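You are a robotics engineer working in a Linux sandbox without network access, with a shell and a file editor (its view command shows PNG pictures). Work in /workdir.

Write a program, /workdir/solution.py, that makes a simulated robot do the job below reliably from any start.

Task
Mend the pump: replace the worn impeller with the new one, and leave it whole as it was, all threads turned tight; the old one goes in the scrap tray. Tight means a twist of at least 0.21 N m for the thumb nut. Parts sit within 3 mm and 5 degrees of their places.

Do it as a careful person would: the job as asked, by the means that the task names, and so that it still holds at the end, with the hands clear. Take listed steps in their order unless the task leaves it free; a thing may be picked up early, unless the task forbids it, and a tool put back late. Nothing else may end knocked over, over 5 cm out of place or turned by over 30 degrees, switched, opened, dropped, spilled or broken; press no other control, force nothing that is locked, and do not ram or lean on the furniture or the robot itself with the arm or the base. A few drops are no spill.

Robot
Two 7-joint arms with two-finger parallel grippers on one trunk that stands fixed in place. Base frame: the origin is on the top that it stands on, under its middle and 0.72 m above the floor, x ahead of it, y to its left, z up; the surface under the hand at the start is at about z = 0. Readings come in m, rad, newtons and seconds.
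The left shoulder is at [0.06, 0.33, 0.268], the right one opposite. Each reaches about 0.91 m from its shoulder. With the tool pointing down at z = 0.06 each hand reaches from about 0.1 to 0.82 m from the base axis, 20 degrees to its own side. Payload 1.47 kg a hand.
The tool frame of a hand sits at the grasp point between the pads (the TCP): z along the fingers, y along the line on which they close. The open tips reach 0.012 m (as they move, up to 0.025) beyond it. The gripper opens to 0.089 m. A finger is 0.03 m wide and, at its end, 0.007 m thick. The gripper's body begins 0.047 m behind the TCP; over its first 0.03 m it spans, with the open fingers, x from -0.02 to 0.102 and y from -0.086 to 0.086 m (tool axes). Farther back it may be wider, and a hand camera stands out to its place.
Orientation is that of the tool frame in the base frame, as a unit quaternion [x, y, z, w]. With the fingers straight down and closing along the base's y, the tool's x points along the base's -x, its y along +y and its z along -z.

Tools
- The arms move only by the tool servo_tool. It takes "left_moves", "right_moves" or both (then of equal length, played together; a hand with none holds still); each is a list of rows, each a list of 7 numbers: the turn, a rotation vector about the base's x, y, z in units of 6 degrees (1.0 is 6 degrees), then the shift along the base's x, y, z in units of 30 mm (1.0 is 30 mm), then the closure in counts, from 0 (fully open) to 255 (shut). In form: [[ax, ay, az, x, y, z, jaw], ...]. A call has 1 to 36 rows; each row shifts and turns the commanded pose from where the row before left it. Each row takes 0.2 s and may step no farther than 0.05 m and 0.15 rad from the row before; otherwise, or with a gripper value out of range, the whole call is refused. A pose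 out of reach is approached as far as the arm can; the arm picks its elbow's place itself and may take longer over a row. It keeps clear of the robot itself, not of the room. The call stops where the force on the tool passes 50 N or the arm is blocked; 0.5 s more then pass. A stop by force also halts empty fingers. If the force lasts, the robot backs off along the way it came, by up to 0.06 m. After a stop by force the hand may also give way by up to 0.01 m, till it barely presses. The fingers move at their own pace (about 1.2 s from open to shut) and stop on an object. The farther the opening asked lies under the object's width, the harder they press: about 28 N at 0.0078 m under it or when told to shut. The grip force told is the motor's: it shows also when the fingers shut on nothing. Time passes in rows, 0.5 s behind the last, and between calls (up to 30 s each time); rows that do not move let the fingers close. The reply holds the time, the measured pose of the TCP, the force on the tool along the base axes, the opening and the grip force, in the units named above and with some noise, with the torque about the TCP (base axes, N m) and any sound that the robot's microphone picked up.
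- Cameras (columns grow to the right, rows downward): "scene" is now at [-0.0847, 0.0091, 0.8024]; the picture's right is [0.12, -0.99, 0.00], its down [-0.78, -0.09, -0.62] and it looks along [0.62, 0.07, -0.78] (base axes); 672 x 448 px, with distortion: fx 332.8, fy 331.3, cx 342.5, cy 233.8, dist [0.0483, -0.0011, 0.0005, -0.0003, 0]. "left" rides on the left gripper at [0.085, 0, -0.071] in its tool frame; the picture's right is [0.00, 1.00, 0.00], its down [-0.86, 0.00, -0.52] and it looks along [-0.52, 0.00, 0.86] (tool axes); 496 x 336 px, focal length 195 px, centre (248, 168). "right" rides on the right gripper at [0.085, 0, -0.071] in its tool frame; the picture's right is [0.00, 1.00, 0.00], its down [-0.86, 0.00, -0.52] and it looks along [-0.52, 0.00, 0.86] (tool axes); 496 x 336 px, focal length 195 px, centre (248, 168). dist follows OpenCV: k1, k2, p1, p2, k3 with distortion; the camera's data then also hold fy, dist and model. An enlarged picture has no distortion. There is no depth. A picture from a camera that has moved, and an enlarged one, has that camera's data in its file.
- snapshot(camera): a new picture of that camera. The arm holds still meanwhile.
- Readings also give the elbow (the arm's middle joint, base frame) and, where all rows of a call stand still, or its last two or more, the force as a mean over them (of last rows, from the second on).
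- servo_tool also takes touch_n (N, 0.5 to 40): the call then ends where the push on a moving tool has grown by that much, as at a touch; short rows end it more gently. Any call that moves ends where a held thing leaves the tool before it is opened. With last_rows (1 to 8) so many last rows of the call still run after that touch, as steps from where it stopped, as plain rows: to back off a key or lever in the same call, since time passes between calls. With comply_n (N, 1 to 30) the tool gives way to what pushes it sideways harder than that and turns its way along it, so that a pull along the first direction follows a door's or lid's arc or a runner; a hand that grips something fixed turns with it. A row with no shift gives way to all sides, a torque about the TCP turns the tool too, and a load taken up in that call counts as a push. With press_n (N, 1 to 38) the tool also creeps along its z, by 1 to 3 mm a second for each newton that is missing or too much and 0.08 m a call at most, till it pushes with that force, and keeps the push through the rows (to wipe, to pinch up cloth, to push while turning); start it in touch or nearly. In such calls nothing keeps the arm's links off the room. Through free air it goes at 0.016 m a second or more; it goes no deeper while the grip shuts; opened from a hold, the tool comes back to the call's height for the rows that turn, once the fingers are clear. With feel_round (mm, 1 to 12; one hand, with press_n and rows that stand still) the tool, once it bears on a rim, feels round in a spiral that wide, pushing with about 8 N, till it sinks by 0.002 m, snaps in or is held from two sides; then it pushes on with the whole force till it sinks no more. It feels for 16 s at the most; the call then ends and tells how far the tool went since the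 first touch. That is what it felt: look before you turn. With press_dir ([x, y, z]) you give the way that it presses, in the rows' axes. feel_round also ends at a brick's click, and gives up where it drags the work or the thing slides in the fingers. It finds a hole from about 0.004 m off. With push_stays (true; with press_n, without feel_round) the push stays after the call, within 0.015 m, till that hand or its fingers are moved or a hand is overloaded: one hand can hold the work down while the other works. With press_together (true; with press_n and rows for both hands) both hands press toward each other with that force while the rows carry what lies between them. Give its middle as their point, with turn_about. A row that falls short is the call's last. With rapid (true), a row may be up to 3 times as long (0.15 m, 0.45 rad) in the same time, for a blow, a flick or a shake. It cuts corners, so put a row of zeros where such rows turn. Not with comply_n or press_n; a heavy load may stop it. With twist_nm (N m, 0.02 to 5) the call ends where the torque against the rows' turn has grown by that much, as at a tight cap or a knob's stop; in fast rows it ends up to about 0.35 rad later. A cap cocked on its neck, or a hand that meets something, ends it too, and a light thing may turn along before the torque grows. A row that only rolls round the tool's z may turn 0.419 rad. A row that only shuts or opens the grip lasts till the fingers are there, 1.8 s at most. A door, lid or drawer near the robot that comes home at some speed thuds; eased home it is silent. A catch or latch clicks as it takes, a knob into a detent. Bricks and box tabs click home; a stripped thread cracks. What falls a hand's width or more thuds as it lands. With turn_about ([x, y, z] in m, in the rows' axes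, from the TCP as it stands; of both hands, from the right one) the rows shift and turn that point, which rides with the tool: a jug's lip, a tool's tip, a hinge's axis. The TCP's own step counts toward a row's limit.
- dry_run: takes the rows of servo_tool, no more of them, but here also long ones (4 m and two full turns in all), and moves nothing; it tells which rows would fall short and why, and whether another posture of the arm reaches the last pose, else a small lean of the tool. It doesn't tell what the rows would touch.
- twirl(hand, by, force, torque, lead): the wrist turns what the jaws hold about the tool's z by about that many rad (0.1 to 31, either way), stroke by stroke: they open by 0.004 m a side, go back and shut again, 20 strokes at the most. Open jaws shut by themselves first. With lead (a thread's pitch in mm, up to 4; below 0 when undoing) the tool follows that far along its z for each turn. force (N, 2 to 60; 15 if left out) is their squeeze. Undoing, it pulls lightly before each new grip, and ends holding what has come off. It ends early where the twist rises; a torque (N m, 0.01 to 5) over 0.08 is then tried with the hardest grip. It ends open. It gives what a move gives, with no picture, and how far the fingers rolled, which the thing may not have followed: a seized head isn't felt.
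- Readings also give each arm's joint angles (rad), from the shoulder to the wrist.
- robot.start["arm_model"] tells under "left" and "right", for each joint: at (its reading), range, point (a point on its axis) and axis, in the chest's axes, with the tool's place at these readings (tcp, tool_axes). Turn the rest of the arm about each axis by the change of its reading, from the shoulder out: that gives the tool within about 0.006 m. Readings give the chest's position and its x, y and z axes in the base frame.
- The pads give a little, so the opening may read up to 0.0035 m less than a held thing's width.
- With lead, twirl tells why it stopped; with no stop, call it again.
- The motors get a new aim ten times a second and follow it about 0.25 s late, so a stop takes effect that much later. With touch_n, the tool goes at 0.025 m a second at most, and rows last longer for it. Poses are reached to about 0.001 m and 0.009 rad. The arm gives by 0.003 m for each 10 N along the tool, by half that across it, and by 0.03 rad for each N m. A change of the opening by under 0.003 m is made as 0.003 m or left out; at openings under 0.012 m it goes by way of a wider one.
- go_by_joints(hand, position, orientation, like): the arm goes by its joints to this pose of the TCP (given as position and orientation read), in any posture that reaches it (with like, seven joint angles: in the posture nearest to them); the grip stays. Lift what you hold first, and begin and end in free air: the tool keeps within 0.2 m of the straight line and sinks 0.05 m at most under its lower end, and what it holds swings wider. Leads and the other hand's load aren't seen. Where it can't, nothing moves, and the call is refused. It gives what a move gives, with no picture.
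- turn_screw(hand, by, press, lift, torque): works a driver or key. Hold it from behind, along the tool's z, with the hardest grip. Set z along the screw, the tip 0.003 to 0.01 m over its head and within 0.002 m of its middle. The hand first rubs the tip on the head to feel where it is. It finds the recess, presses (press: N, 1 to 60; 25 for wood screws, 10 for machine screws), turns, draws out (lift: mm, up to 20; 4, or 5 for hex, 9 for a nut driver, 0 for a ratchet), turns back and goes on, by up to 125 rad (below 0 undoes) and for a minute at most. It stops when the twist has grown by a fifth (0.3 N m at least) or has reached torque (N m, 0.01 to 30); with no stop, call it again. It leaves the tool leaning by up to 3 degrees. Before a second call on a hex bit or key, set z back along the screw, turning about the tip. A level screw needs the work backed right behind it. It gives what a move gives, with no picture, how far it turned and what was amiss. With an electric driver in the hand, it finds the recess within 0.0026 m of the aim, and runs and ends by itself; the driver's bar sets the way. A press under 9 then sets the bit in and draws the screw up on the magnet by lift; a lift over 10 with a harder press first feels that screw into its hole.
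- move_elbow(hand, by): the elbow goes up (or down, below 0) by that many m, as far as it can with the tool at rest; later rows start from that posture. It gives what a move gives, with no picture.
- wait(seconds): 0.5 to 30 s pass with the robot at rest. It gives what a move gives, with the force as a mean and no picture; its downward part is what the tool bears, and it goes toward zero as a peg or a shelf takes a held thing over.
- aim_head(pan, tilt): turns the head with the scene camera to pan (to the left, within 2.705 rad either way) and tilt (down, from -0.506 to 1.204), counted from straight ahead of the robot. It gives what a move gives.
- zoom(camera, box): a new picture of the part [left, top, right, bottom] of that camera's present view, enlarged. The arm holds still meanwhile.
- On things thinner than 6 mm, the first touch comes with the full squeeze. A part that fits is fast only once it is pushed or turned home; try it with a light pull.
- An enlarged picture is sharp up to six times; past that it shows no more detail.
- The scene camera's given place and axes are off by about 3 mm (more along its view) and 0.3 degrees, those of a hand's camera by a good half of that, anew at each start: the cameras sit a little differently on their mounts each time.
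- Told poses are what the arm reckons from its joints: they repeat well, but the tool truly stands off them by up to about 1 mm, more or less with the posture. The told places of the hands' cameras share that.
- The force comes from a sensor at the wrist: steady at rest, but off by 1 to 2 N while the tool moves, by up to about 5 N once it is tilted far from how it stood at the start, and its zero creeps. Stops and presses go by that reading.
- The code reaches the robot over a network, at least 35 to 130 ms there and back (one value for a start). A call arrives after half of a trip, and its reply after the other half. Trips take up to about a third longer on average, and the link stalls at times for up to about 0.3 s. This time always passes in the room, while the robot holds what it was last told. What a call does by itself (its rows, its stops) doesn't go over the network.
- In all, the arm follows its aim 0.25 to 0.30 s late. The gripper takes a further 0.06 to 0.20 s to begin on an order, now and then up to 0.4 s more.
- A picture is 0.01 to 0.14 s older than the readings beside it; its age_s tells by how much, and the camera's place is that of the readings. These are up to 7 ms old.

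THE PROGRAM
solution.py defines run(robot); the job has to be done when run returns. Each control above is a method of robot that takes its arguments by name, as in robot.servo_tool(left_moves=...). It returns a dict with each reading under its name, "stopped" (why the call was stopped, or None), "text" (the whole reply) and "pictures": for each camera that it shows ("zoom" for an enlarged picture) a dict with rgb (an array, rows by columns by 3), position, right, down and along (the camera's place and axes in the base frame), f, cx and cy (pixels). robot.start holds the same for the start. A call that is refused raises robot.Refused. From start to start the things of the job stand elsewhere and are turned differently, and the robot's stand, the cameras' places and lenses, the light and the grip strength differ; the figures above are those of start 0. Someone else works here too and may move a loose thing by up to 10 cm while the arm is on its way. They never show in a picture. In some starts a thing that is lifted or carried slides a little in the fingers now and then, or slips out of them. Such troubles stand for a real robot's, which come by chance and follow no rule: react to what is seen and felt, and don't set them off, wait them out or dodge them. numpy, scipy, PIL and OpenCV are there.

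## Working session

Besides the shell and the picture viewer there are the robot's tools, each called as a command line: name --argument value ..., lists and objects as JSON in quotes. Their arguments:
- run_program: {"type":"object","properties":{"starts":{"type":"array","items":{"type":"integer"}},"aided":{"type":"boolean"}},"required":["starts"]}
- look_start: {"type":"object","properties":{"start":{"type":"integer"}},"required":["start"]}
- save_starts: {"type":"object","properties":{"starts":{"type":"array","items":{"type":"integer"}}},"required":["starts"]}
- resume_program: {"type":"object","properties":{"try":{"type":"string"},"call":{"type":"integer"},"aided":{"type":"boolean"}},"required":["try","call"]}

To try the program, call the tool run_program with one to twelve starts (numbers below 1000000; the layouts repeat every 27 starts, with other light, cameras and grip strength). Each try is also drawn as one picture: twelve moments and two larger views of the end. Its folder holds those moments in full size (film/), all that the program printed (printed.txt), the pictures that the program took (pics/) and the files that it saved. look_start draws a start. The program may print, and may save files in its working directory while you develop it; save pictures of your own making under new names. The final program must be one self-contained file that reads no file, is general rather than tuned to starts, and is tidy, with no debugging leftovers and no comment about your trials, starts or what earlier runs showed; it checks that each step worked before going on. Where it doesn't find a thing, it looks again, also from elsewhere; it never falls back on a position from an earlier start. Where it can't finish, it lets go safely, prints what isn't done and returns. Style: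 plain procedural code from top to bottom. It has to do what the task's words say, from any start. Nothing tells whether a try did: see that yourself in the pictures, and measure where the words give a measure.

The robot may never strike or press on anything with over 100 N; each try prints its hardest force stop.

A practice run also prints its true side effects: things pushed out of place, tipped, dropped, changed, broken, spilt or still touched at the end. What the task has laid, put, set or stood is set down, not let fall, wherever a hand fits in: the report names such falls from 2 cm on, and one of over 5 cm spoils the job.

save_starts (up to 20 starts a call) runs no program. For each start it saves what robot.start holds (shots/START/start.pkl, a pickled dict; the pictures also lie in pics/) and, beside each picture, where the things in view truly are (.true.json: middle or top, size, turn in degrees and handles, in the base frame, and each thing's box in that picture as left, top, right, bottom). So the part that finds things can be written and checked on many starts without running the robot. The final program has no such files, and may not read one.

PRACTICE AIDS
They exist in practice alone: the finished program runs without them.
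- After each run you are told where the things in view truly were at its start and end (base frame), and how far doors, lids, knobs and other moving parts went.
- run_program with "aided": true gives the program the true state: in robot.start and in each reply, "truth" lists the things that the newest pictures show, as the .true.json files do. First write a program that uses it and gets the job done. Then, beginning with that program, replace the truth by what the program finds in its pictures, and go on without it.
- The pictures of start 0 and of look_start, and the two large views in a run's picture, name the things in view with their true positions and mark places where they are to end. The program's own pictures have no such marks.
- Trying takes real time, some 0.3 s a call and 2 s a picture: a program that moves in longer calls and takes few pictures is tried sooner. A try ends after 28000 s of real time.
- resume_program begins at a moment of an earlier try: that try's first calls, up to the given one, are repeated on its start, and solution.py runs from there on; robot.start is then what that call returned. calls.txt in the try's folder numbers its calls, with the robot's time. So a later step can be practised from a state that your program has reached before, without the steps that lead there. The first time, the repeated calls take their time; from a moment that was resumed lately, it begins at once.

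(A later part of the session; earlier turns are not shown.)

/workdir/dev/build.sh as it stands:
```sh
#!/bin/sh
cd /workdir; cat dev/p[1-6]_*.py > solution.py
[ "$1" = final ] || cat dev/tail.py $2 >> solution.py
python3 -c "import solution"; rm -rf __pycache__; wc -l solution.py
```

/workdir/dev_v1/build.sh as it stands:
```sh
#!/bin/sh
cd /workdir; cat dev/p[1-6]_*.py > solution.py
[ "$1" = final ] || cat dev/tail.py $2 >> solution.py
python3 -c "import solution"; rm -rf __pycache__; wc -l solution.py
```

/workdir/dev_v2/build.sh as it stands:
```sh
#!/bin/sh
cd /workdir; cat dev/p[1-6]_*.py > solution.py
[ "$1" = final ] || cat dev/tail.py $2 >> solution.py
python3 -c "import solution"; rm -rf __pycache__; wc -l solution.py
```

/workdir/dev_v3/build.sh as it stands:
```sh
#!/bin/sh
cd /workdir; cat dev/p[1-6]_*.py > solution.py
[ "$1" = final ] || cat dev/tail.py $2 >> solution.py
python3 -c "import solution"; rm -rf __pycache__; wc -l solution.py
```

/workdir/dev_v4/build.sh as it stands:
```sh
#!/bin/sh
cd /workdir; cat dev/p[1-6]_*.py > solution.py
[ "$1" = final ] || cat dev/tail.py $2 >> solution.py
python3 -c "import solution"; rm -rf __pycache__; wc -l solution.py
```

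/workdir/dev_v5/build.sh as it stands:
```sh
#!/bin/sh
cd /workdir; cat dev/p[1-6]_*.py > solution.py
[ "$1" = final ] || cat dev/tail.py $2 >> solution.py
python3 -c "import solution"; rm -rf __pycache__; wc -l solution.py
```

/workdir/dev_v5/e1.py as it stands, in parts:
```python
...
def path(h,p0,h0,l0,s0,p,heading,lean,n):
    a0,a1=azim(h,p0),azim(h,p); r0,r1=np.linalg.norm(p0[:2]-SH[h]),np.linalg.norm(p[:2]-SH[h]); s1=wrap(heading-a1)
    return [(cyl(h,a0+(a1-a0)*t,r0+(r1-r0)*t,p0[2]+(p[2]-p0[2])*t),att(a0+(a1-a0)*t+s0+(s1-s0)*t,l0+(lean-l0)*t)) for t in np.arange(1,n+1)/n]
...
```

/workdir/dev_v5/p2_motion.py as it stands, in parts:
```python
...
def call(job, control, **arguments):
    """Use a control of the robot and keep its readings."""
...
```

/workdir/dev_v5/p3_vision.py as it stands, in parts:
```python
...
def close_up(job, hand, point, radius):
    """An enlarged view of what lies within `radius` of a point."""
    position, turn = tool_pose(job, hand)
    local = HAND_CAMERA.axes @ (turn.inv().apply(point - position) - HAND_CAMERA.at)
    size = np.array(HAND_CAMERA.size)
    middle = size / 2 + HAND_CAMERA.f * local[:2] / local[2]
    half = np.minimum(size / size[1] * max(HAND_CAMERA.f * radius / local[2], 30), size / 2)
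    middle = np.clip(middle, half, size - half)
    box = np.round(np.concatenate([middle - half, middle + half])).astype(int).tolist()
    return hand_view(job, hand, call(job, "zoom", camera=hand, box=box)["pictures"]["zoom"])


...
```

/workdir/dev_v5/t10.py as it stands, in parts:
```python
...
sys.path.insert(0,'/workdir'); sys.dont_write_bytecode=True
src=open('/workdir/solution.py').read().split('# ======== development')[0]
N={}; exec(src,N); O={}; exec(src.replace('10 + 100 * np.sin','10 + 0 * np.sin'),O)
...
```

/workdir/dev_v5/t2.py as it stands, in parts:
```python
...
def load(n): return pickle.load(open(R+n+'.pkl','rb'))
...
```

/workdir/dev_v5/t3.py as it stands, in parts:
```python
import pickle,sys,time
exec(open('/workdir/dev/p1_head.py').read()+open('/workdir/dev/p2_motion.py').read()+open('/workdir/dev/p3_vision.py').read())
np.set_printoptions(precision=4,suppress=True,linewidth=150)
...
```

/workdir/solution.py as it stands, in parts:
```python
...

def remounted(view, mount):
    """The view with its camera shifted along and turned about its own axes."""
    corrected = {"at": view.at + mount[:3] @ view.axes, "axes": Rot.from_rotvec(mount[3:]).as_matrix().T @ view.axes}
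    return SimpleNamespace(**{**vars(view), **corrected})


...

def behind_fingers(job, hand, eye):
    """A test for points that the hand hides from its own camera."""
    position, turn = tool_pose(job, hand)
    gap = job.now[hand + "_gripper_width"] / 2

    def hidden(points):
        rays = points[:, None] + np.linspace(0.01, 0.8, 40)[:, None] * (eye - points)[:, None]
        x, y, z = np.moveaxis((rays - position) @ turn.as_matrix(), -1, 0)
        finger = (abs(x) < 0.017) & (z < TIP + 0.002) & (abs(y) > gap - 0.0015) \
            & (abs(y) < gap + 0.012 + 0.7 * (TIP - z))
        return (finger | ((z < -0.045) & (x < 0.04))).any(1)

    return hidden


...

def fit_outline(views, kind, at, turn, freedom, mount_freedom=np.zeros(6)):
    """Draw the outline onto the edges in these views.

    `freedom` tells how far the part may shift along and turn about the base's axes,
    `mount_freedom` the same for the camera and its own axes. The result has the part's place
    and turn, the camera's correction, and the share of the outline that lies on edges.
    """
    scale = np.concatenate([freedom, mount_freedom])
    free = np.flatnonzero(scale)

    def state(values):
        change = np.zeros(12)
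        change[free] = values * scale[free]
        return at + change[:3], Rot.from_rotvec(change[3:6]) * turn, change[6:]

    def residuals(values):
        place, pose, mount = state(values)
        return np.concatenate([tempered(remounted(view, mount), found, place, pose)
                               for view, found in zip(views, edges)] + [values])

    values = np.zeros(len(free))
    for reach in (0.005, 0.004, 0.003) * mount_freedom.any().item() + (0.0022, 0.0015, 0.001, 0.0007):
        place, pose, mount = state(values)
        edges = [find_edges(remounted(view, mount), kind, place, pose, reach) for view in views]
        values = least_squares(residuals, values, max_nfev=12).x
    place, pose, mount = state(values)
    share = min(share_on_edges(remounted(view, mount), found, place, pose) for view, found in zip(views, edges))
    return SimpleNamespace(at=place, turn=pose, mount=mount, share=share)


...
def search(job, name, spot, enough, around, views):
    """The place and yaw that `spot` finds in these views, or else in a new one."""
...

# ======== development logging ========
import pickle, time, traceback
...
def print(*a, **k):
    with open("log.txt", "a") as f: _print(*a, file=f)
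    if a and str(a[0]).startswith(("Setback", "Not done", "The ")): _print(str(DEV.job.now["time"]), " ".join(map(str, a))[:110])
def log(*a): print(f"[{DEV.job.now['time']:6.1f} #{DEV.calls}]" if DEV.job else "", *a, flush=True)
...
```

```bash
cd /workdir; grep -i -E "leant|blocked|crack" runs/048_*/log.txt | cut -c1-250 | head; grep -v "dry:" runs/048_start343/log.txt | sed -n '1,/== set_aside pump/p' | grep -v -E "touch_n': [48]}" | cut -c1-200 | head -70; echo; grep -h "twirl" runs/048_start325/log.txt | cut -c1-380; for d in runs/04[18]_start*; do echo "${d#runs/} $(grep twirl $d/log.txt | awk '{printf "%s%s ", $(NF>0? (match($0,/twirl [0-9.]+/)?0:0):0)==""?"":substr($0,RSTART+6,RLENGTH-6), ($0 ~ /rose to the torque/)?"+":"-"}') | $(grep 'seated?' $d/log.txt | sed 's/.*, \([0-9.]*\)\] share.*/\1/' | tr '\n' ' ') | $(grep -c press_n $d/log.txt)"; done
```

```text
[   0.0 #0] == survey dry runs 0
[   2.9 #3]    elbow left [77.9, 455.0, 537.9] -> [44.1, 412.1, 554.0] 1.3s None
[  23.5 #10]   snapshot scene v001
[  23.5 #10]   spot_tray (np.float64(1.1), [755.0, 0.0, 0.0])
[  23.5 #10]   spot_part ('new impeller', 1.1, [549.9, 166.4, 0.0])
[  23.5 #10] == measure_pump dry runs 2
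[  23.5 #10] == measure_with right dry runs 2
[  27.1 #11]    elbow right [-38.0, -265.1, 541.2] -> [21.0, -268.9, 557.2] 3.6s None
[  47.1 #28]   look pump v002 at [549.4, 56.3, 72.0] moved [4.5, -3.0] share 0.54 
[  47.1 #28]   look pump v003 at [552.0, 61.1, 72.0] moved [7.0, 1.7] share 0.35 
[  47.1 #28]   look pump v004 at [548.5, 63.2, 72.0] moved [3.6, 3.8] share 0.70 
[  47.1 #28]   calibrated [-1.7, 2.4, -1.6, -1.8, -0.1, 0.3] at [550.1, 60.1, 72.0] yaw 179.94 share 0.53
Setback: the right camera's views of the pump do not agree
[  51.7 #32]    elbow right [263.0, -257.9, 474.0] -> [229.8, -224.0, 488.0] 1.3s None
[  63.3 #47]   look pump v005 at [548.9, 56.3, 72.0] moved [4.0, -3.1] share 0.56 
[  63.3 #47]   look pump v006 at [552.5, 60.5, 72.0] moved [7.6, 1.1] share 0.33 
[  63.3 #47]   look pump v007 at [548.3, 63.5, 72.0] moved [3.4, 4.1] share 0.53 
[  63.3 #47]   calibrated [-1.8, 2.6, -2.3, -2.8, 0.9, 1.0] at [549.8, 60.0, 72.0] yaw 179.98 share 0.80
[  63.3 #47] == measure_with left dry runs 13
[  75.9 #51]    elbow left [-60.2, 269.1, 532.9] -> [29.0, 271.1, 558.0] 1.4s None
[  85.2 #54]    elbow left [218.1, 309.9, 519.1] -> [205.8, 290.0, 523.8] 1.2s None
[  93.0 #67]   look pump v008 at [550.1, 62.2, 72.0] moved [0.2, 2.1] share 0.97 
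[  93.0 #67]   look pump v009 at [549.6, 61.4, 72.0] moved [-0.3, 1.4] share 0.94 
[  93.0 #67]   look pump v010 at [550.7, 61.7, 72.0] moved [0.8, 1.7] share 0.91 
[  93.0 #67]   calibrated [-0.4, -0.3, 0.7, -0.9, -0.3, -0.1] at [550.2, 61.8, 72.0] yaw 179.94 share 0.88
[  93.0 #67] == set_aside thumb nut dry runs 19
[  93.0 #68]   choose_grasp ('thumb nut', ('left', [-0.79, -0.0]))
[  99.4 #71]   look thumb nut v011 at [482.1, 61.8, 80.0] moved [-0.1, -0.1] share 1.00 
[ 204.8 #133]   let_go ('thumb nut', [415.1, 169.6, 0.0])
[ 204.8 #133] == set_aside thumb nut dry runs 26
[ 204.8 #134]   choose_grasp ('thumb nut', ('left', [-0.79, -0.0]))
[ 209.2 #136]   look thumb nut v012 at [618.0, 61.8, 80.0] moved [-0.2, -0.0] share 1.00 
[ 305.8 #193]    stop {} stopped in row 16 (left hand): the held thing left the tool; the commanded pose is now the measured one [639.4, 259.2, 83.9] [0.1, 0.5, 0.3] -0.01 0.0 heard: thud
Setback: the thumb nut slipped out of the fingers
[ 319.5 #200]   snapshot left v013
[ 328.7 #206]   lying thumb nut ['v014', 'v015'] cpu 7 ([634.2, 158.1, 19.9], 'tilt 179 share 1.00', '')
[ 328.7 #207]   choose_righting ('left', 'heading 4.19 leans 1.07 -0.50 end 1.57')
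[ 343.4 #209]   look thumb nut v016 at [634.6, 157.9, 18.0] moved [0.2, -0.3] share 0.98 
[ 351.6 #213]    note {} None [658.9, 206.5, 49.1] [2.3, -0.4, 0.3] -0.3 0.0396 left hand out of reach, approached as far as the arm can: row 1 (row 1: the arm is stretched; short by 0.004 m and 0.0 r
Setback: the left hand fell short
[ 374.2 #230]   snapshot scene v017
[ 375.7 #231]    elbow left [10.0, 267.0, 555.2] -> [44.1, 275.1, 559.8] 1.5s None
[ 393.3 #239]   lying thumb nut ['v018', 'v019'] cpu 8 ([634.4, 158.5, 20.0], 'tilt 180 share 1.00', '')
[ 393.3 #240]   choose_righting ('left', 'heading 0.52 leans 0.00 0.00 end 3.14')
[ 405.3 #242]    elbow left [274.0, 327.0, 474.9] -> [268.1, 308.0, 480.0] 1.1s None
[ 405.3 #243]   look thumb nut v020 at [634.6, 157.5, 18.0] moved [0.2, -0.9] share 0.94 
[ 443.2 #264]   let_go ('thumb nut', [461.0, 290.6, -0.6])
[ 447.5 #268]   snapshot left v021
[ 458.1 #276]   lying thumb nut ['v022', 'v023'] cpu 8 ([460.6, 292.3, 20.1], 'tilt 179 share 1.00', '')
[ 467.2 #277]    elbow left [51.0, 261.0, 557.0] -> [43.0, 291.0, 562.9] 9.1s None
[ 467.2 #278]   choose_righting ('left', 'heading 7.07 leans 1.07 -0.50 end 1.57')
[ 472.4 #280]    elbow left [3.9, 121.8, 473.0] -> [91.0, 248.0, 552.0] 1.5s None
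[ 472.4 #281]   look thumb nut v024 at [461.1, 292.3, 18.0] moved [0.3, 0.0] share 0.99 
[ 502.8 #295]    elbow left [315.0, 398.0, 406.1] -> [184.0, 270.0, 531.9] 1.9s None
[ 511.3 #299]   let_go ('thumb nut', [280.2, -70.3, -0.3])
[ 512.6 #300]    elbow left [196.0, 264.1, 523.9] -> [168.0, 237.0, 529.0] 1.3s None
[ 520.1 #303]   snapshot left v025
[ 530.8 #311]   lying thumb nut ['v026', 'v027'] cpu 8 ([291.9, -64.3, 15.9], 'tilt 90 share 0.66', '')
[ 539.8 #313]   choose_righting ('left', 'heading -2.59 leans -0.50 1.07 end 0.00')
[ 547.0 #316]   look thumb nut v028 at [292.5, -64.5, 14.0] moved [0.6, -0.2] share 1.00 
[ 584.0 #333]   let_go ('thumb nut', [400.1, -24.8, -0.2])
[ 585.2 #334]    elbow left [169.9, 182.1, 502.0] -> [136.9, 169.8, 507.1] 1.2s None
[ 592.7 #337]   snapshot left v029
[ 603.4 #345]   lying thumb nut ['v030', 'v031'] cpu 8 ([401.4, -22.5, 3.0], 'tilt 0 share 1.00', '')
[ 613.3 #346]    elbow left [64.1, 131.9, 489.9] -> [92.9, 256.9, 555.2] 9.9s None
[ 613.3 #347]   choose_grasp ('thumb nut', ('left', [3.93, 0.0]))
[ 620.8 #349]    elbow left [104.2, 196.9, 530.9] -> [120.1, 214.1, 535.9] 1.2s None
[ 620.8 #350]   look thumb nut v032 at [401.7, -22.3, 0.0] moved [0.3, 0.2] share 1.00 
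[ 647.3 #364]    elbow left [231.8, 245.1, 496.1] -> [234.0, 266.1, 500.8] 1.1s None
[ 655.9 #368]   let_go ('thumb nut', [610.9, 289.7, -0.2])

[ 567.0 #340] twirl 0.32 fingers rolled: 0.175 | strokes: 2 | stopped: the twist at the wrist rose to the torque asked for
[ 585.8 #346] twirl 0.32 fingers rolled: 0.279 | strokes: 2 | stopped: the twist at the wrist rose to the torque asked for
[ 712.9 #416] twirl 0.32 fingers rolled: 0.628 | strokes: 2 | stopped: the twist at the wrist rose to the torque asked for
[ 742.3 #422] twirl 0.32 fingers rolled: 1.187 | strokes: 4 | stopped: the twist at the wrist rose to the torque asked for
041_start297 0.32+ 0.32+ 0.32+ 0.32+  | 53.0 72.3 80.2 80.5  | 0
041_start299 0.32+ 0.32+ 0.32+ 0.32+  | 53.1 72.4 80.0 79.9  | 0
041_start300 0.32+ 0.32- 0.3+ 0.32+ 0.32+  | 52.8 72.3 80.5 79.5  | 0
041_start301 0.32+ 0.32+ 0.32+ 0.32+  | 53.1 72.4 79.5 80.3  | 0
041_start302 0.32+ 0.32+ 0.32+ 0.32+  | 52.6 72.4 80.3 79.2  | 0
041_start303 0.32+ 0.32+ 0.32+ 0.32+  | 60.3 53.5 72.2 80.0 80.4  | 0
041_start304 0.32+ 0.32+ 0.32+ 0.32+  | 52.7 72.2 80.1 80.4  | 0
041_start308 0.32+ 0.32+ 0.32+ 0.32+  | 52.9 71.9 79.5 79.5  | 0
041_start310 0.32- 0.32+ 0.3+ 0.32+ 0.32+  | 52.9 72.4 80.3 80.1  | 0
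041_start311 0.32+ 0.32+ 0.32+ 0.32+  | 53.1 72.1 79.6 80.3  | 0
041_start317 0.32+ 0.32+ 0.32+ 0.32+  | 52.5 71.9 80.1 80.1  | 0
041_start321 0.32+ 0.32+ 0.32+ 0.32+  | 53.4 72.4 80.6 80.5  | 0
048_start325 0.32+ 0.32+ 0.32+ 0.32+  | 53.9 72.3 80.1 80.0  | 0
048_start332 0.32+ 0.32+ 0.32+ 0.32+  | 53.0 72.7 80.1 80.3  | 0
048_start333 0.32+ 0.32+ 0.32+ 0.32+  | 52.5 72.1 79.9 80.6  | 0
048_start334 0.32+ 0.32+ 0.32+ 0.32+  | 53.1 72.6 79.9 80.5  | 0
048_start336 0.32+ 0.32+ 0.32+ 0.32+  | 53.2 72.5 80.5 80.2  | 0
048_start339 0.32+ 0.32+ 0.32+ 0.32+  | 52.6 72.3 80.2 80.0  | 0
048_start340 0.32+ 0.32+ 0.32+ 0.32+  | 52.8 72.4 80.1 80.2  | 0
048_start341 0.32- 0.32+ 0.3+ 0.32+ 0.32+  | 53.4 72.3 79.9 79.5  | 0
048_start342 0.32+ 0.32+ 0.32- 0.32+ 0.3+  | 53.2 72.0 79.9 79.8  | 0
048_start343 0.32+ 0.32+ 0.32+ 0.32+  | 53.2 72.3 80.4 80.1  | 0
048_start345 0.32+ 0.32+ 0.32+ 0.32+  | 53.2 72.5 80.4 80.2  | 0
048_start346 0.32+ 0.32+ 0.32+ 0.32+  | 53.7 72.8 80.1 79.9  | 1
```

```bash
cd /workdir; python3 -c "
import cv2,numpy as np
ims=[cv2.imread(f'runs/048_start343/v00{i}_stand.jpg') for i in (2,3,4,8)]
cv2.imwrite('dev/v.png',np.vstack([np.hstack(ims[:2]),np.hstack(ims[2:])]))"; grep -h calibrated runs/04[18]_*/log.txt | sed 's/.*share //' | sort | tr '\n' ' '; echo; grep -h "look" runs/04[18]_*/log.txt | grep -v "look pump v" | awk '{n=$0; sub(/.*look /,"",n); sub(/ v[0-9].*/,"",n); s=$0; sub(/.*share /,"",s); if (s+0<0.75) print n, s}' | sort | tr '\n' ';'; echo; grep -h "held " runs/04[18]_*/log.txt | grep share | awk '{n=$0; sub(/.*held /,"",n); sub(/ v[0-9].*/,"",n); s=$0; sub(/.*share /,"",s); if (s+0<0.68) print n, s}' | sort | tr '\n' ';'; echo;  grep -h "seated?" runs/04[18]_*/log.txt | sed 's/.*, \([0-9]*\)[.0-9]*\] share/\1/' | sort -k2 | head -8 | tr '\n' ';'
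```

```text
0.53 0.60 0.65 0.66 0.76 0.80 0.80 0.81 0.81 0.84 0.86 0.88 0.88 0.88 0.89 0.89 0.89 0.89 0.89 0.90 0.90 0.90 0.90 0.90 0.91 0.91 0.91 0.92 0.92 0.92 0.92 0.92 0.92 0.92 0.92 0.93 0.93 0.93 0.93 0.93 0.93 0.93 0.94 0.94 0.94 0.95 0.95 0.95 0.96 
new impeller 0.19 ;new impeller 0.35 ;pump cover 0.17 ;thumb nut 0.00 ;thumb nut 0.00 ;thumb nut 0.00 ;thumb nut 0.05 ;worn impeller 0.72 ;worn impeller 0.74 ;
pump cover 0.67 ;pump cover 0.67 ;
52 0.85;53 0.85;53 0.85;53 0.85;72 0.87;53 0.88;72 0.88;60 0.89;
```

View /workdir/dev/v.png

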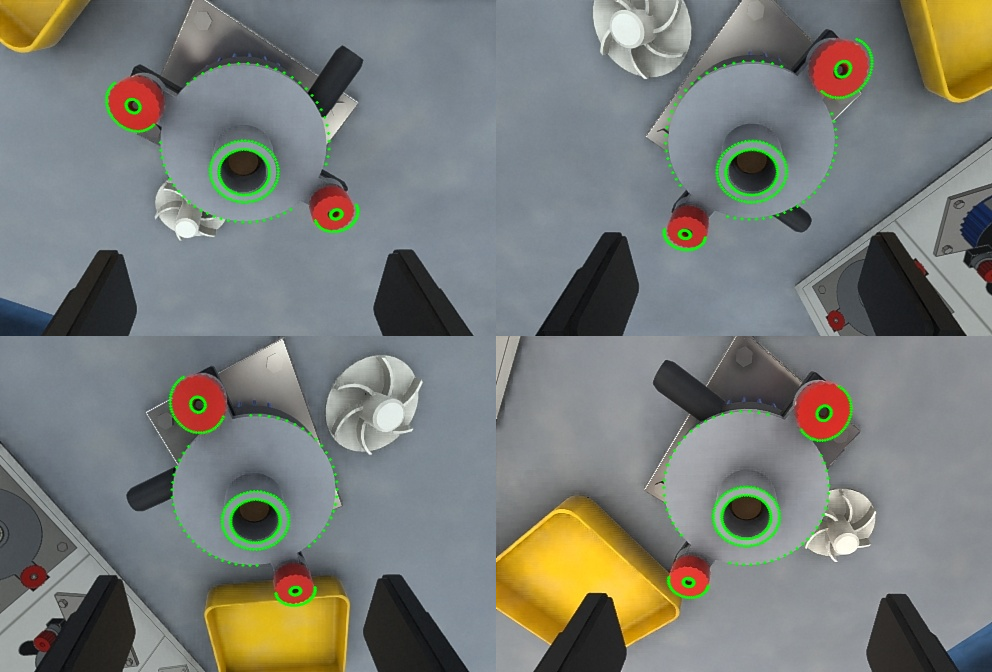

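```bash
cd /workdir; cat > dev/t12.py <<'E'
import sys, re, glob, pickle, cv2, numpy as np
sys.dont_write_bytecode=True
from types import SimpleNamespace
src=open('/workdir/solution.py').read().split('# ======== development')[0]
def mod(*subs):
    s=src
    for a,b in subs: assert a in s; s=s.replace(a,b)
    M={}; exec(s,M); return M
N=mod()
def view(M,f):
    raw,png,now,hand,fit=pickle.load(open(f,'rb'))
    v=SimpleNamespace(**raw); v.lab=cv2.cvtColor(cv2.imdecode(png,1).astype(np.float32)/255,cv2.COLOR_BGR2Lab)
    v.hidden=M['behind_fingers'](SimpleNamespace(now=now),hand,v.at)
    return v,fit
cases=[]
for d in sorted(glob.glob('/workdir/runs/0[34][1-8]_start*')):
    try: L=[l for l in open(d+'/log.txt') if 'look pump v' in l or 'calibrated' in l]
    except: continue
    for i,l in enumerate(L):
        if 'calibrated' in l: cases.append((float(l.split('share')[1]),d,[re.search(r'v\d+',x).group() for x in L[i-3:i]]))
cases.sort()
A=mod(("for reach in (0.005, 0.004, 0.003) * mount_freedom.any().item() + (0.0022, 0.0015, 0.001, 0.0007):","for reach in (0.005, 0.004, 0.003) * mount_freedom.any().item() + (0.0022, 0.0015, 0.001, 0.0007):"))
for share,d,names in cases[:9]+cases[40:42]:
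    vs=[view(N,f'{d}/{n}_stand.pkl') for n in names]
    views=[v for v,_ in vs]; at=np.mean([f[0] for _,f in vs],0); turn=N['Rot'].from_quat(vs[2][1][1])
    print(d[-12:],share)
    for mf in ([0.002,0.002,0.003,0.003,0.003,0.003],[0.003,0.003,0.005,0.006,0.006,0.006],[0.004,0.004,0.008,0.012,0.012,0.012]):
        f=N['fit_outline'](views,N['PUMP'],at,turn,np.array([0.005,0.005,0,0,0,0.05]),np.array(mf))
        g=N['fit_outline']([N['remounted'](v,f.mount) for v in views],N['PUMP'],f.at,f.turn,np.array([0.005,0.005,0,0,0,0.05]),np.array(mf))
        print('    %.2f'%f.share,np.round(f.mount*1000,1),np.round(f.at[:2]*1000,1),'| again %.2f'%g.share,np.round((f.mount+g.mount)*1000,1),np.round(g.at[:2]*1000,1))
E
python3 dev/t12.py
```

```text
037_start284 0.4
    0.43 [ 0.4  0.3  1.8 -1.5  1.   0.5] [ 290.4 -276.2] | again 0.40 [ 0.3  0.1  1.8 -2.3  1.5  0.8] [ 290.4 -276.2]
    0.40 [ 0.2  0.1  1.8 -2.6  1.8  1. ] [ 290.5 -276.2] | again 0.39 [ 0.2 -0.   1.8 -3.3  2.1  1.2] [ 290.5 -276.2]
    0.40 [ 0.2 -0.   1.8 -3.2  2.2  1.1] [ 290.5 -276.2] | again 0.39 [ 0.1 -0.1  1.8 -3.5  2.3  1.3] [ 290.5 -276.2]
048_start343 0.53
    0.33 [-1.8  2.4 -1.6 -1.9  0.1  0.5] [550.1  60.1] | again 0.32 [-1.9  2.3 -1.6 -2.3  0.7  0.9] [550.2  60.1]
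    0.32 [-2.   2.2 -1.6 -2.8  0.8  1.2] [550.1  60.1] | again 0.31 [-2.2  2.2 -1.6 -2.8  1.8  2. ] [550.2  60. ]
    0.31 [-2.1  2.2 -1.5 -3.2  1.3  2.6] [550.1  60. ] | again 0.31 [-2.3  2.3 -1.5 -2.7  2.2  3.5] [550.2  60. ]
041_start300 0.6
    0.53 [ 0.8 -1.5  0.  -0.2  0.7  0.2] [549.2  60.6] | again 0.53 [ 0.8 -1.6  0.  -0.7  0.9  0.3] [549.2  60.6]
    0.53 [ 0.8 -1.6  0.  -0.8  1.1  0.3] [549.2  60.6] | again 0.54 [ 0.7 -1.7  0.1 -1.3  1.2  0.3] [549.2  60.6]
    0.53 [ 0.7 -1.7  0.1 -1.1  1.4  0.1] [549.2  60.6] | again 0.54 [ 0.7 -1.7  0.1 -1.5  1.5 -0. ] [549.2  60.6]
048_start341 0.65
    0.24 [-0.1  2.   0.4 -3.2 -0.3 -0.1] [349.7  59.9] | again 0.25 [-0.1  1.7  0.5 -4.8 -0.4 -0.1] [349.7  59.9]
    0.25 [-0.1  1.5  0.5 -5.9 -0.4 -0.1] [349.7  59.9] | again 0.25 [-0.1  1.2  0.5 -7.4 -0.5 -0. ] [349.7  59.9]
    0.25 [-0.1  1.2  0.5 -7.6 -0.5  0. ] [349.7  59.9] | again 0.25 [-0.1  1.1  0.5 -8.2 -0.6  0.2] [349.7  59.9]
048_start333 0.66
    0.49 [ 1.2  0.2  2.  -1.9  1.   0.3] [449.2  60.2] | again 0.47 [ 1.1 -0.1  2.  -3.4  1.4  0.6] [449.2  60.2]
    0.46 [ 1.  -0.4  2.  -4.8  2.   0.8] [449.2  60.3] | again 0.44 [ 0.9 -0.7  2.1 -6.8  2.4  1.2] [449.2  60.3]
    0.44 [ 0.8 -0.8  2.1 -7.   2.7  1. ] [449.2  60.3] | again 0.47 [ 0.8 -1.   2.1 -8.2  2.8  1.2] [449.2  60.3]
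041_start321 0.76
    0.73 [ 1.2 -0.1  1.8 -1.8  1.1  0.4] [240.2 255.2] | again 0.68 [ 1.1 -0.4  1.8 -3.5  1.6  0.7] [240.2 255.2]
    0.50 [ 0.8 -0.9  1.6 -6.1  2.5  1.2] [240.1 255.2] | again 0.45 [  0.7  -1.6   1.5 -10.1   3.2   1.7] [240.1 255.2]
    0.43 [  0.6  -1.8   1.5 -11.    3.4   1.6] [240.1 255.2] | again 0.42 [  0.6  -2.1   1.5 -13.1   3.5   1.7] [240.1 255.2]
037_start294 0.78
    0.83 [ 0.  -1.8  0.3  1.7 -0.3 -0.2] [240.8 255.3] | again 0.78 [ 0.1 -1.7  0.3  2.5 -0.5 -0.3] [240.8 255.3]
    0.74 [ 0.  -1.5  0.3  3.8 -0.2 -0.2] [240.8 255.3] | again 0.67 [-0.1 -1.3  0.3  5.1  0.2  0.1] [240.8 255.2]
    0.66 [-0.2 -1.1  0.3  5.8  0.7  0.3] [240.8 255.2] | again 0.66 [-0.2 -1.   0.2  6.5  1.1  0.6] [240.8 255.2]
036_start240 0.79
    0.56 [-0.5 -0.6 -1.1 -1.8  0.2  0.2] [240.5 255.9] | again 0.56 [-0.5 -0.8 -1.1 -3.2  0.5  0.4] [240.5 255.9]
    0.56 [-0.6 -1.  -1.  -4.1  0.7  0.6] [240.5 255.9] | again 0.60 [-0.7 -1.3 -1.  -5.9  1.3  1. ] [240.5 255.9]
    0.60 [-0.7 -1.3 -1.  -6.   1.3  1.2] [240.5 255.9] | again 0.67 [-0.8 -1.6 -1.  -7.3  1.9  1.4] [240.6 255.9]
048_start343 0.8
    0.55 [-1.8  2.5 -2.4 -1.7  0.6  0.8] [549.5  60.3] | again 0.53 [-1.9  2.4 -2.4 -2.1  1.4  1.3] [549.5  60.3]
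    0.55 [-2.   2.4 -2.4 -2.4  1.7  1.8] [549.5  60.3] | again 0.55 [-2.2  2.4 -2.4 -2.2  2.7  2.6] [549.5  60.3]
    0.55 [-2.1  2.3 -2.4 -2.4  2.1  3.2] [549.5  60.3] | again 0.53 [-2.2  2.4 -2.4 -2.   2.8  3.9] [549.5  60.3]
037_start277 0.9
    0.88 [-0.4  0.8 -0.8 -1.3 -0.2 -0.1] [311.4 255.3] | again 0.88 [-0.4  0.7 -0.8 -1.8 -0.3 -0.1] [311.4 255.3]
    0.88 [-0.4  0.6 -0.8 -2.1 -0.4 -0.1] [311.4 255.3] | again 0.88 [-0.4  0.5 -0.8 -2.6 -0.4 -0.2] [311.4 255.3]
    0.88 [-0.4  0.5 -0.8 -2.7 -0.5 -0.1] [311.4 255.3] | again 0.88 [-0.4  0.5 -0.8 -2.9 -0.5 -0.2] [311.4 255.3]
037_start284 0.9
    0.76 [ 0.4  0.1  2.  -1.7  1.4  0.7] [ 290.8 -276.3] | again 0.76 [ 0.3 -0.1  2.1 -2.7  2.   1.1] [ 290.8 -276.3]
    0.73 [ 0.3 -0.2  2.1 -3.2  2.3  1.2] [ 290.8 -276.3] | again 0.70 [ 0.2 -0.4  2.1 -4.2  2.8  1.6] [ 290.8 -276.3]
    0.70 [ 0.1 -0.3  2.1 -4.1  2.9  1.4] [ 290.8 -276.3] | again 0.69 [ 0.1 -0.4  2.1 -4.6  3.   1.5] [ 290.8 -276.3]
```

```bash
cd /workdir; cat > /tmp/t.py <<'E'
import re
s=open('/workdir/dev/t12.py').read().split('A=mod(')[0]; exec(s)
import json
for share,d,names in cases[:10]+cases[20:110:9]:
    vs=[view(N,f'{d}/{n}_stand.pkl') for n in names]
    out=[]
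    for v,(at,q) in vs:
        v.hidden=lambda p:p[:,2]>9
        f=N['fit_outline']([v],N['PUMP'],at,N['Rot'].from_quat(q),np.array([0.005,0.005,0.02,0,0,0.05]))
        f=N['fit_outline']([v],N['PUMP'],f.at,f.turn,np.array([0.005,0.005,0.02,0,0,0.05]))
        out.append('%5.1f(%.2f)'%(f.at[2]*1000-72,f.share))
    print(d[-12:],share,*out, [round(v.at[2]*1000) for v,_ in vs])
E
python3 /tmp/t.py; ls runs/048_start343/pics | head; cat runs/048_start343/pics/$(ls runs/048_start343/pics | grep json | sed -n 5p) | cut -c1-600
```

```text
037_start284 0.4   2.7(0.97)   1.1(0.95)   1.3(0.92) [271, 250, 260]
048_start343 0.53  -3.6(0.95)  -4.5(0.93)  -2.5(0.97) [269, 250, 261]
041_start300 0.6   2.4(0.97)   1.1(0.95)   0.8(0.92) [272, 251, 262]
048_start341 0.65  -0.6(0.96)  -1.0(0.95)  -0.8(0.95) [272, 253, 263]
048_start333 0.66   2.1(0.97)   0.8(0.94)   1.5(0.93) [272, 252, 262]
041_start321 0.76   1.9(0.98)   0.9(0.86)   1.3(0.93) [272, 252, 263]
037_start294 0.78   1.2(0.88)   0.4(0.91)   1.5(0.93) [272, 250, 261]
036_start240 0.79  -0.7(0.98)  -1.0(0.91)  -0.7(0.97) [273, 253, 264]
048_start343 0.8  -3.8(0.95)  -4.6(0.94)  -3.3(0.97) [271, 249, 260]
048_start346 0.8  -0.5(0.92)  -1.3(0.96)  -0.7(0.97) [271, 251, 259]
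048_start342 0.88  -2.1(0.96)  -2.1(0.88)  -2.6(0.92) [273, 252, 262]
048_start332 0.89  -1.2(0.89)  -1.7(0.94)  -1.2(0.97) [271, 249, 259]
036_start221 0.9  -4.3(0.91)  -4.2(0.97)  -3.7(0.98) [273, 251, 262]
031_start150 0.91  -1.1(0.91)  -1.1(0.93)  -1.1(0.96) [271, 251, 260]
048_start342 0.91  -2.5(0.93)  -2.5(0.92)  -1.8(0.97) [270, 251, 261]
037_start270 0.92  -4.8(0.91)  -5.2(0.94)  -4.2(0.96) [270, 249, 260]
041_start311 0.92  -3.8(0.93)  -3.2(0.93)  -3.5(0.92) [273, 253, 262]
036_start240 0.93  -0.4(0.94)   0.0(0.98)  -0.1(0.94) [269, 251, 259]
041_start308 0.93   1.6(0.95)   1.0(0.93)   1.0(0.97) [271, 251, 261]
031_start166 0.94  -2.1(0.94)  -2.2(0.94)  -1.5(0.94) [270, 250, 260]
000_left.json
000_left.png
000_right.json
000_right.png
000_scene.json
000_scene.png
012_scene.json
012_scene.png
026_zoom.json
026_zoom.png
{"position": [0.5874, -0.014, 0.2692], "right": [-0.8593, -0.5116, 0.0025], "down": [-0.4356, 0.7342, 0.5207], "along": [-0.2682, 0.4463, -0.8537], "f": 320.5, "cx": 250.5, "cy": 200.9, "age_s": 0.116}
```

```bash
cd /workdir; python3 - <<'E'
import sys; sys.path.insert(0,'/workdir/dev'); from ed import *
sub('p3_vision.py','''    """An enlarged view of what lies within `radius` of a point."""
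''','''    """An enlarged view of what lies within `radius` of a point, once the arm has come to rest."""
    call(job, "wait", seconds=0.5)
''')
E
cat > /tmp/e.py <<'E'
def set_aside(job, part): raise SystemExit
_run = run
def run(robot):
    with suppress(SystemExit): _run(robot)
E
dev/build.sh x /tmp/e.py
```

```text
1789 solution.py
```

run_program --starts '[343,284,300,341,333]' --aided true

```text
start 343: the program ran to its end; ended at 85 s after 55 calls; force stops 0; side effects: none; picture: runs/049_start343/film.png
truly, at the start (base frame, m): new impeller middle [0.55, 0.164, 0.02], turned -124.0 degrees; pump cover middle [0.55, 0.06, 0.09], turned 180.0 degrees; thumb nut middle [0.618, 0.06, 0.089], turned 180.0 degrees; thumb nut middle [0.482, 0.06, 0.089], turned 180.0 degrees; scrap top [0.751, 0.001, 0.004], turned 161.0 degrees; leaflet middle [0.632, -0.218, 0.133], turned -179.0 degrees
truly, at the end (base frame, m): new impeller middle [0.55, 0.164, 0.02], turned -124.0 degrees; pump cover middle [0.55, 0.06, 0.09], turned 180.0 degrees; thumb nut middle [0.618, 0.06, 0.089], turned 180.0 degrees; thumb nut middle [0.482, 0.06, 0.089], turned 180.0 degrees; worn impeller middle [0.55, 0.06, 0.072], turned 180.0 degrees; scrap top [0.751, 0.001, 0.004], turned 161.0 degrees; scrap tray middle [0.751, 0.001, 0.018], turned 161.0 degrees; leaflet middle [0.632, -0.218, 0.133], turned -179.0 degrees

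start 284: the program ran to its end; ended at 78 s after 52 calls; force stops 0; side effects: none; picture: runs/049_start284/film.png
truly, at the start (base frame, m): new impeller middle [0.496, -0.266, 0.02], turned -161.0 degrees; pump cover middle [0.29, -0.276, 0.09], turned 135.0 degrees; thumb nut middle [0.338, -0.324, 0.089], turned 135.0 degrees; thumb nut middle [0.242, -0.228, 0.089], turned 135.0 degrees; worn impeller middle [0.29, -0.276, 0.072], turned 135.0 degrees; scrap top [0.361, -0.516, 0.004], turned 135.0 degrees; leaflet middle [0.199, -0.649, 0.133], turned 131.0 degrees; scrap tray middle [0.361, -0.516, 0.018], turned 135.0 degrees
truly, at the end (base frame, m): new impeller middle [0.496, -0.266, 0.02], turned -161.0 degrees; pump cover middle [0.29, -0.276, 0.09], turned 135.0 degrees; thumb nut middle [0.338, -0.324, 0.089], turned 135.0 degrees; thumb nut middle [0.242, -0.228, 0.089], turned 135.0 degrees; worn impeller middle [0.29, -0.276, 0.072], turned 135.0 degrees; scrap top [0.361, -0.516, 0.004], turned 135.0 degrees; scrap tray middle [0.361, -0.516, 0.018], turned 135.0 degrees; leaflet middle [0.199, -0.649, 0.133], turned 131.0 degrees
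truly, parts that move: clipper lever turns from -45 (shut) to 8 (open) degrees: -45 at the start, -45 to -45 on the way, -45 at the end

start 300: the program ran to its end; ended at 83 s after 55 calls; force stops 0; side effects: none; picture: runs/049_start300/film.png
truly, at the start (base frame, m): new impeller middle [0.401, 0.045, 0.02], turned -165.0 degrees; pump cover middle [0.55, 0.06, 0.09], turned 180.0 degrees; thumb nut middle [0.618, 0.06, 0.089], turned 180.0 degrees; thumb nut middle [0.482, 0.06, 0.089], turned 180.0 degrees; scrap top [0.788, 0.086, 0.004], turned 164.0 degrees; leaflet middle [0.633, -0.195, 0.133], turned -163.0 degrees
truly, at the end (base frame, m): new impeller middle [0.401, 0.045, 0.02], turned -165.0 degrees; pump cover middle [0.55, 0.06, 0.09], turned 180.0 degrees; thumb nut middle [0.618, 0.06, 0.089], turned 180.0 degrees; thumb nut middle [0.482, 0.06, 0.089], turned 180.0 degrees; worn impeller middle [0.55, 0.06, 0.072], turned 180.0 degrees; scrap top [0.788, 0.086, 0.004], turned 164.0 degrees; leaflet middle [0.633, -0.195, 0.133], turned -163.0 degrees; scrap tray middle [0.788, 0.086, 0.018], turned 164.0 degrees

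start 341: the program ran to its end; ended at 78 s after 55 calls; force stops 0; side effects: none; picture: runs/049_start341/film.png
truly, at the start (base frame, m): new impeller middle [0.315, -0.102, 0.02], turned 174.0 degrees; pump cover middle [0.35, 0.06, 0.09], turned 180.0 degrees; thumb nut middle [0.418, 0.06, 0.089], turned 180.0 degrees; thumb nut middle [0.282, 0.06, 0.089], turned 180.0 degrees; worn impeller middle [0.35, 0.06, 0.072], turned 180.0 degrees; scrap top [0.57, -0.06, 0.004], turned 180.0 degrees; leaflet middle [0.56, -0.288, 0.133], turned -176.0 degrees; scrap tray middle [0.57, -0.06, 0.018], turned 180.0 degrees
truly, at the end (base frame, m): new impeller middle [0.315, -0.102, 0.02], turned 174.0 degrees; pump cover middle [0.35, 0.06, 0.09], turned 180.0 degrees; thumb nut middle [0.418, 0.06, 0.089], turned 180.0 degrees; thumb nut middle [0.282, 0.06, 0.089], turned 180.0 degrees; worn impeller middle [0.35, 0.06, 0.072], turned 180.0 degrees; scrap top [0.57, -0.06, 0.004], turned 180.0 degrees; scrap tray middle [0.57, -0.06, 0.018], turned 180.0 degrees; leaflet middle [0.56, -0.288, 0.133], turned -176.0 degrees

start 333: the program ran to its end; ended at 78 s after 54 calls; force stops 0; side effects: none; picture: runs/049_start333/film.png
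truly, at the start (base frame, m): new impeller middle [0.449, 0.201, 0.02], turned -109.0 degrees; pump cover middle [0.45, 0.06, 0.09], turned 180.0 degrees; thumb nut middle [0.518, 0.06, 0.089], turned 180.0 degrees; thumb nut middle [0.382, 0.06, 0.089], turned 180.0 degrees; worn impeller middle [0.45, 0.06, 0.072], turned 180.0 degrees; scrap top [0.675, 0.078, 0.004], turned -145.0 degrees; leaflet middle [0.696, -0.217, 0.133], turned -180.0 degrees
truly, at the end (base frame, m): new impeller middle [0.449, 0.201, 0.02], turned -109.0 degrees; pump cover middle [0.45, 0.06, 0.09], turned 180.0 degrees; thumb nut middle [0.518, 0.06, 0.089], turned 180.0 degrees; thumb nut middle [0.382, 0.06, 0.089], turned 180.0 degrees; worn impeller middle [0.45, 0.06, 0.072], turned 180.0 degrees; scrap top [0.675, 0.078, 0.004], turned -145.0 degrees; scrap tray middle [0.675, 0.078, 0.018], turned -145.0 degrees; leaflet middle [0.696, -0.217, 0.133], turned -180.0 degrees
```

```bash
cd /workdir; grep -H calibrated runs/049_*/log.txt | cut -c6-170
```

```text
049_start284/log.txt:[  40.0 #27]   calibrated [0.9, 1.6, -3.7, -1.2, 0.7, 0.2] at [290.5, -275.5, 72.0] yaw 134.76 share 0.91
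049_start284/log.txt:[  77.8 #52]   calibrated [0.3, 0.0, 2.0, -2.0, 1.2, 0.7] at [290.6, -276.3, 72.0] yaw 134.96 share 0.94
049_start300/log.txt:[  48.7 #31]   calibrated [1.8, 0.3, -1.4, 0.4, 0.9, 0.1] at [549.0, 59.9, 72.0] yaw -0.07 share 0.90
049_start300/log.txt:[  83.0 #55]   calibrated [0.7, -1.3, 0.1, 0.9, 2.3, 1.2] at [549.5, 60.6, 72.0] yaw -0.23 share 0.93
049_start333/log.txt:[  46.2 #30]   calibrated [0.2, 1.5, -1.0, -1.4, -0.9, -0.5] at [449.7, 59.4, 72.0] yaw 179.74 share 0.95
049_start333/log.txt:[  78.2 #54]   calibrated [0.8, 0.4, 1.6, -0.8, 2.3, 1.4] at [449.2, 60.2, 72.0] yaw 179.68 share 0.88
049_start341/log.txt:[  44.6 #30]   calibrated [-0.0, 2.6, 0.9, -1.1, 0.7, 0.4] at [349.8, 59.5, 72.0] yaw 179.81 share 0.74
049_start341/log.txt:[  78.1 #55]   calibrated [-0.8, 1.8, 0.9, -0.9, -0.3, 0.0] at [348.5, 59.2, 72.0] yaw -179.71 share 0.93
049_start343/log.txt:[  50.9 #31]   calibrated [-1.6, 2.5, -2.2, -2.3, 1.3, 1.1] at [549.7, 60.1, 72.0] yaw -179.99 share 0.95
049_start343/log.txt:[  84.3 #55]   calibrated [-0.2, -0.2, 0.8, -0.1, -1.2, -0.6] at [550.4, 61.7, 72.0] yaw 179.93 share 0.93
```

```bash
cd /workdir; dev/build.sh final; rm -rf dev_v6; cp -r dev dev_v6; awk 'length>120 {print FNR": "length}' solution.py; python3 -m pyflakes solution.py 2>&1 | head; python3 - <<'E'
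import ast,re
src=open('/workdir/solution.py').read(); t=ast.parse(src)
names=[n.name for n in t.body if isinstance(n,(ast.FunctionDef,ast.ClassDef))]
for n in t.body:
    if isinstance(n,ast.Assign):
        for x in ast.walk(n.targets[0]):
            if isinstance(x,ast.Name): names.append(x.id)
    if isinstance(n,(ast.Import,ast.ImportFrom)): names+=[a.asname or a.name for a in n.names]
used=[x.id for x in ast.walk(t) if isinstance(x,ast.Name) and isinstance(x.ctx,ast.Load)]
print('unused:',[n for n in names if n not in used]); print('dups:',{n for n in names if names.count(n)>1})
for f in ast.walk(t):
    if isinstance(f,ast.FunctionDef):
        loads={x.id for x in ast.walk(f) if isinstance(x,ast.Name) and isinstance(x.ctx,ast.Load)}
        st={x.id for x in ast.walk(f) if isinstance(x,ast.Name) and isinstance(x.ctx,ast.Store)}|{a.arg for a in f.args.args}
        if st-loads-{'_'}: print(f.name,st-loads-{'_'})
E
grep -n -i -E "open\(|pickle|truth|debug|trial|todo|print\(|start [0-9]" solution.py; grep -n "#" solution.py | cut -c1-150 | tail -32; tail -c 300 solution.py | cat -A | tail -4
```

```text
1681 solution.py
python3.13: No module named pyflakes
unused: ['run']
dups: set()
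1642:            print("Setback:", setback)
1681:    print("Not done: " + "; ".join(undone) if undone else "The pump is mended.")
47:STUD_OFFSET = 0.068          # from the shaft to each stud
50:OUTLET = np.array([[0.029, 0.056, 0.0], [0.029, 0.076, 0.0]])    # points under the outlet pipe, in the pump's frame
51:COLLAR = 0.005               # the height of the collar under a nut's knurl
53:TIGHT_TWISTS = (0.32, 0.32, 0.3, 0.28, 0.26, 0.25)    # N m asked for in turn; 0.21 is the least that will do
54:PUSHES = (6, 12, 18, 36)     # N, tried in turn on a part that binds on its pin
58:# The loose parts. width: between the pads; tips, waist: height over the foot of the fingertips
59:# and of the point that they pinch; leans: tool leans to take the part with;
60:# mouth, rest, seat: height of the foot as it meets its pin, when pushed on, and when home;
61:# tint: weights of L, a and b in finding edges;
62:# rings: its circular edges as (x of the middle, z, radius, what of it shows);
63:# edge: the pinch for turning it over, with its point and its distance from the far edge (arm).
74:# The cover: without its ears, whole, and with the nuts on it.
88:LEANS = (-0.5, -0.26, 0.0, 0.26, 0.52, 0.75, 1.07)    # tool leans for taking a part that has fallen
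89:ON_EDGE = 1.22               # the tilt at which an overturned part is set on its edge
90:EDGE_DEPTH = 0.008           # how far the fingertips reach past the point of an edge pinch
92:# The map of the bench.
138:# ---------------------------------------------------------------- moving the arms
411:# ---------------------------------------------------------------- pictures
512:# ---------------------------------------------------------------- fitting a part's outline
663:# ---------------------------------------------------------------- finding things
858:# ---------------------------------------------------------------- finding a part that fell or was moved
984:# ---------------------------------------------------------------- choosing a hand, a grip and a place
1049:    effort += 15 * (axes[:, :, 2] @ level(azimuth) - 0.6).clip(0)     # in line with the forearm, the wrist flips
1130:    if part.kind is NUT and job.worn.seated:     # nothing heavy is to be carried over a nut
1218:# ---------------------------------------------------------------- measuring the pump
1276:# ---------------------------------------------------------------- handling a part
1423:# ---------------------------------------------------------------- picking up after a fall
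1476:# ---------------------------------------------------------------- the threads
1514:    axis = holding(grip_for(NUT, 0.0), nut.seat, 0.0)[0] + 0.004 * UP     # the fingertips keep off the cover
1528:# ---------------------------------------------------------------- the steps of the job
1550:            depth = height() - kind.rest + 0.003 + force / 2500     # the arm gives a little under the push
1641:        except (Setback, ValueError, cv2.error) as setback:     # the last two: a view with nothing in it to fit
    while steps and persist(job, *steps[0][1:]):$
        steps.pop(0)$
    undone = [step[0] for step in steps] + ([] if persist(job, withdraw) else ["take the hands clear"])$
    print("Not done: " + "; ".join(undone) if undone else "The pump is mended.")$
```

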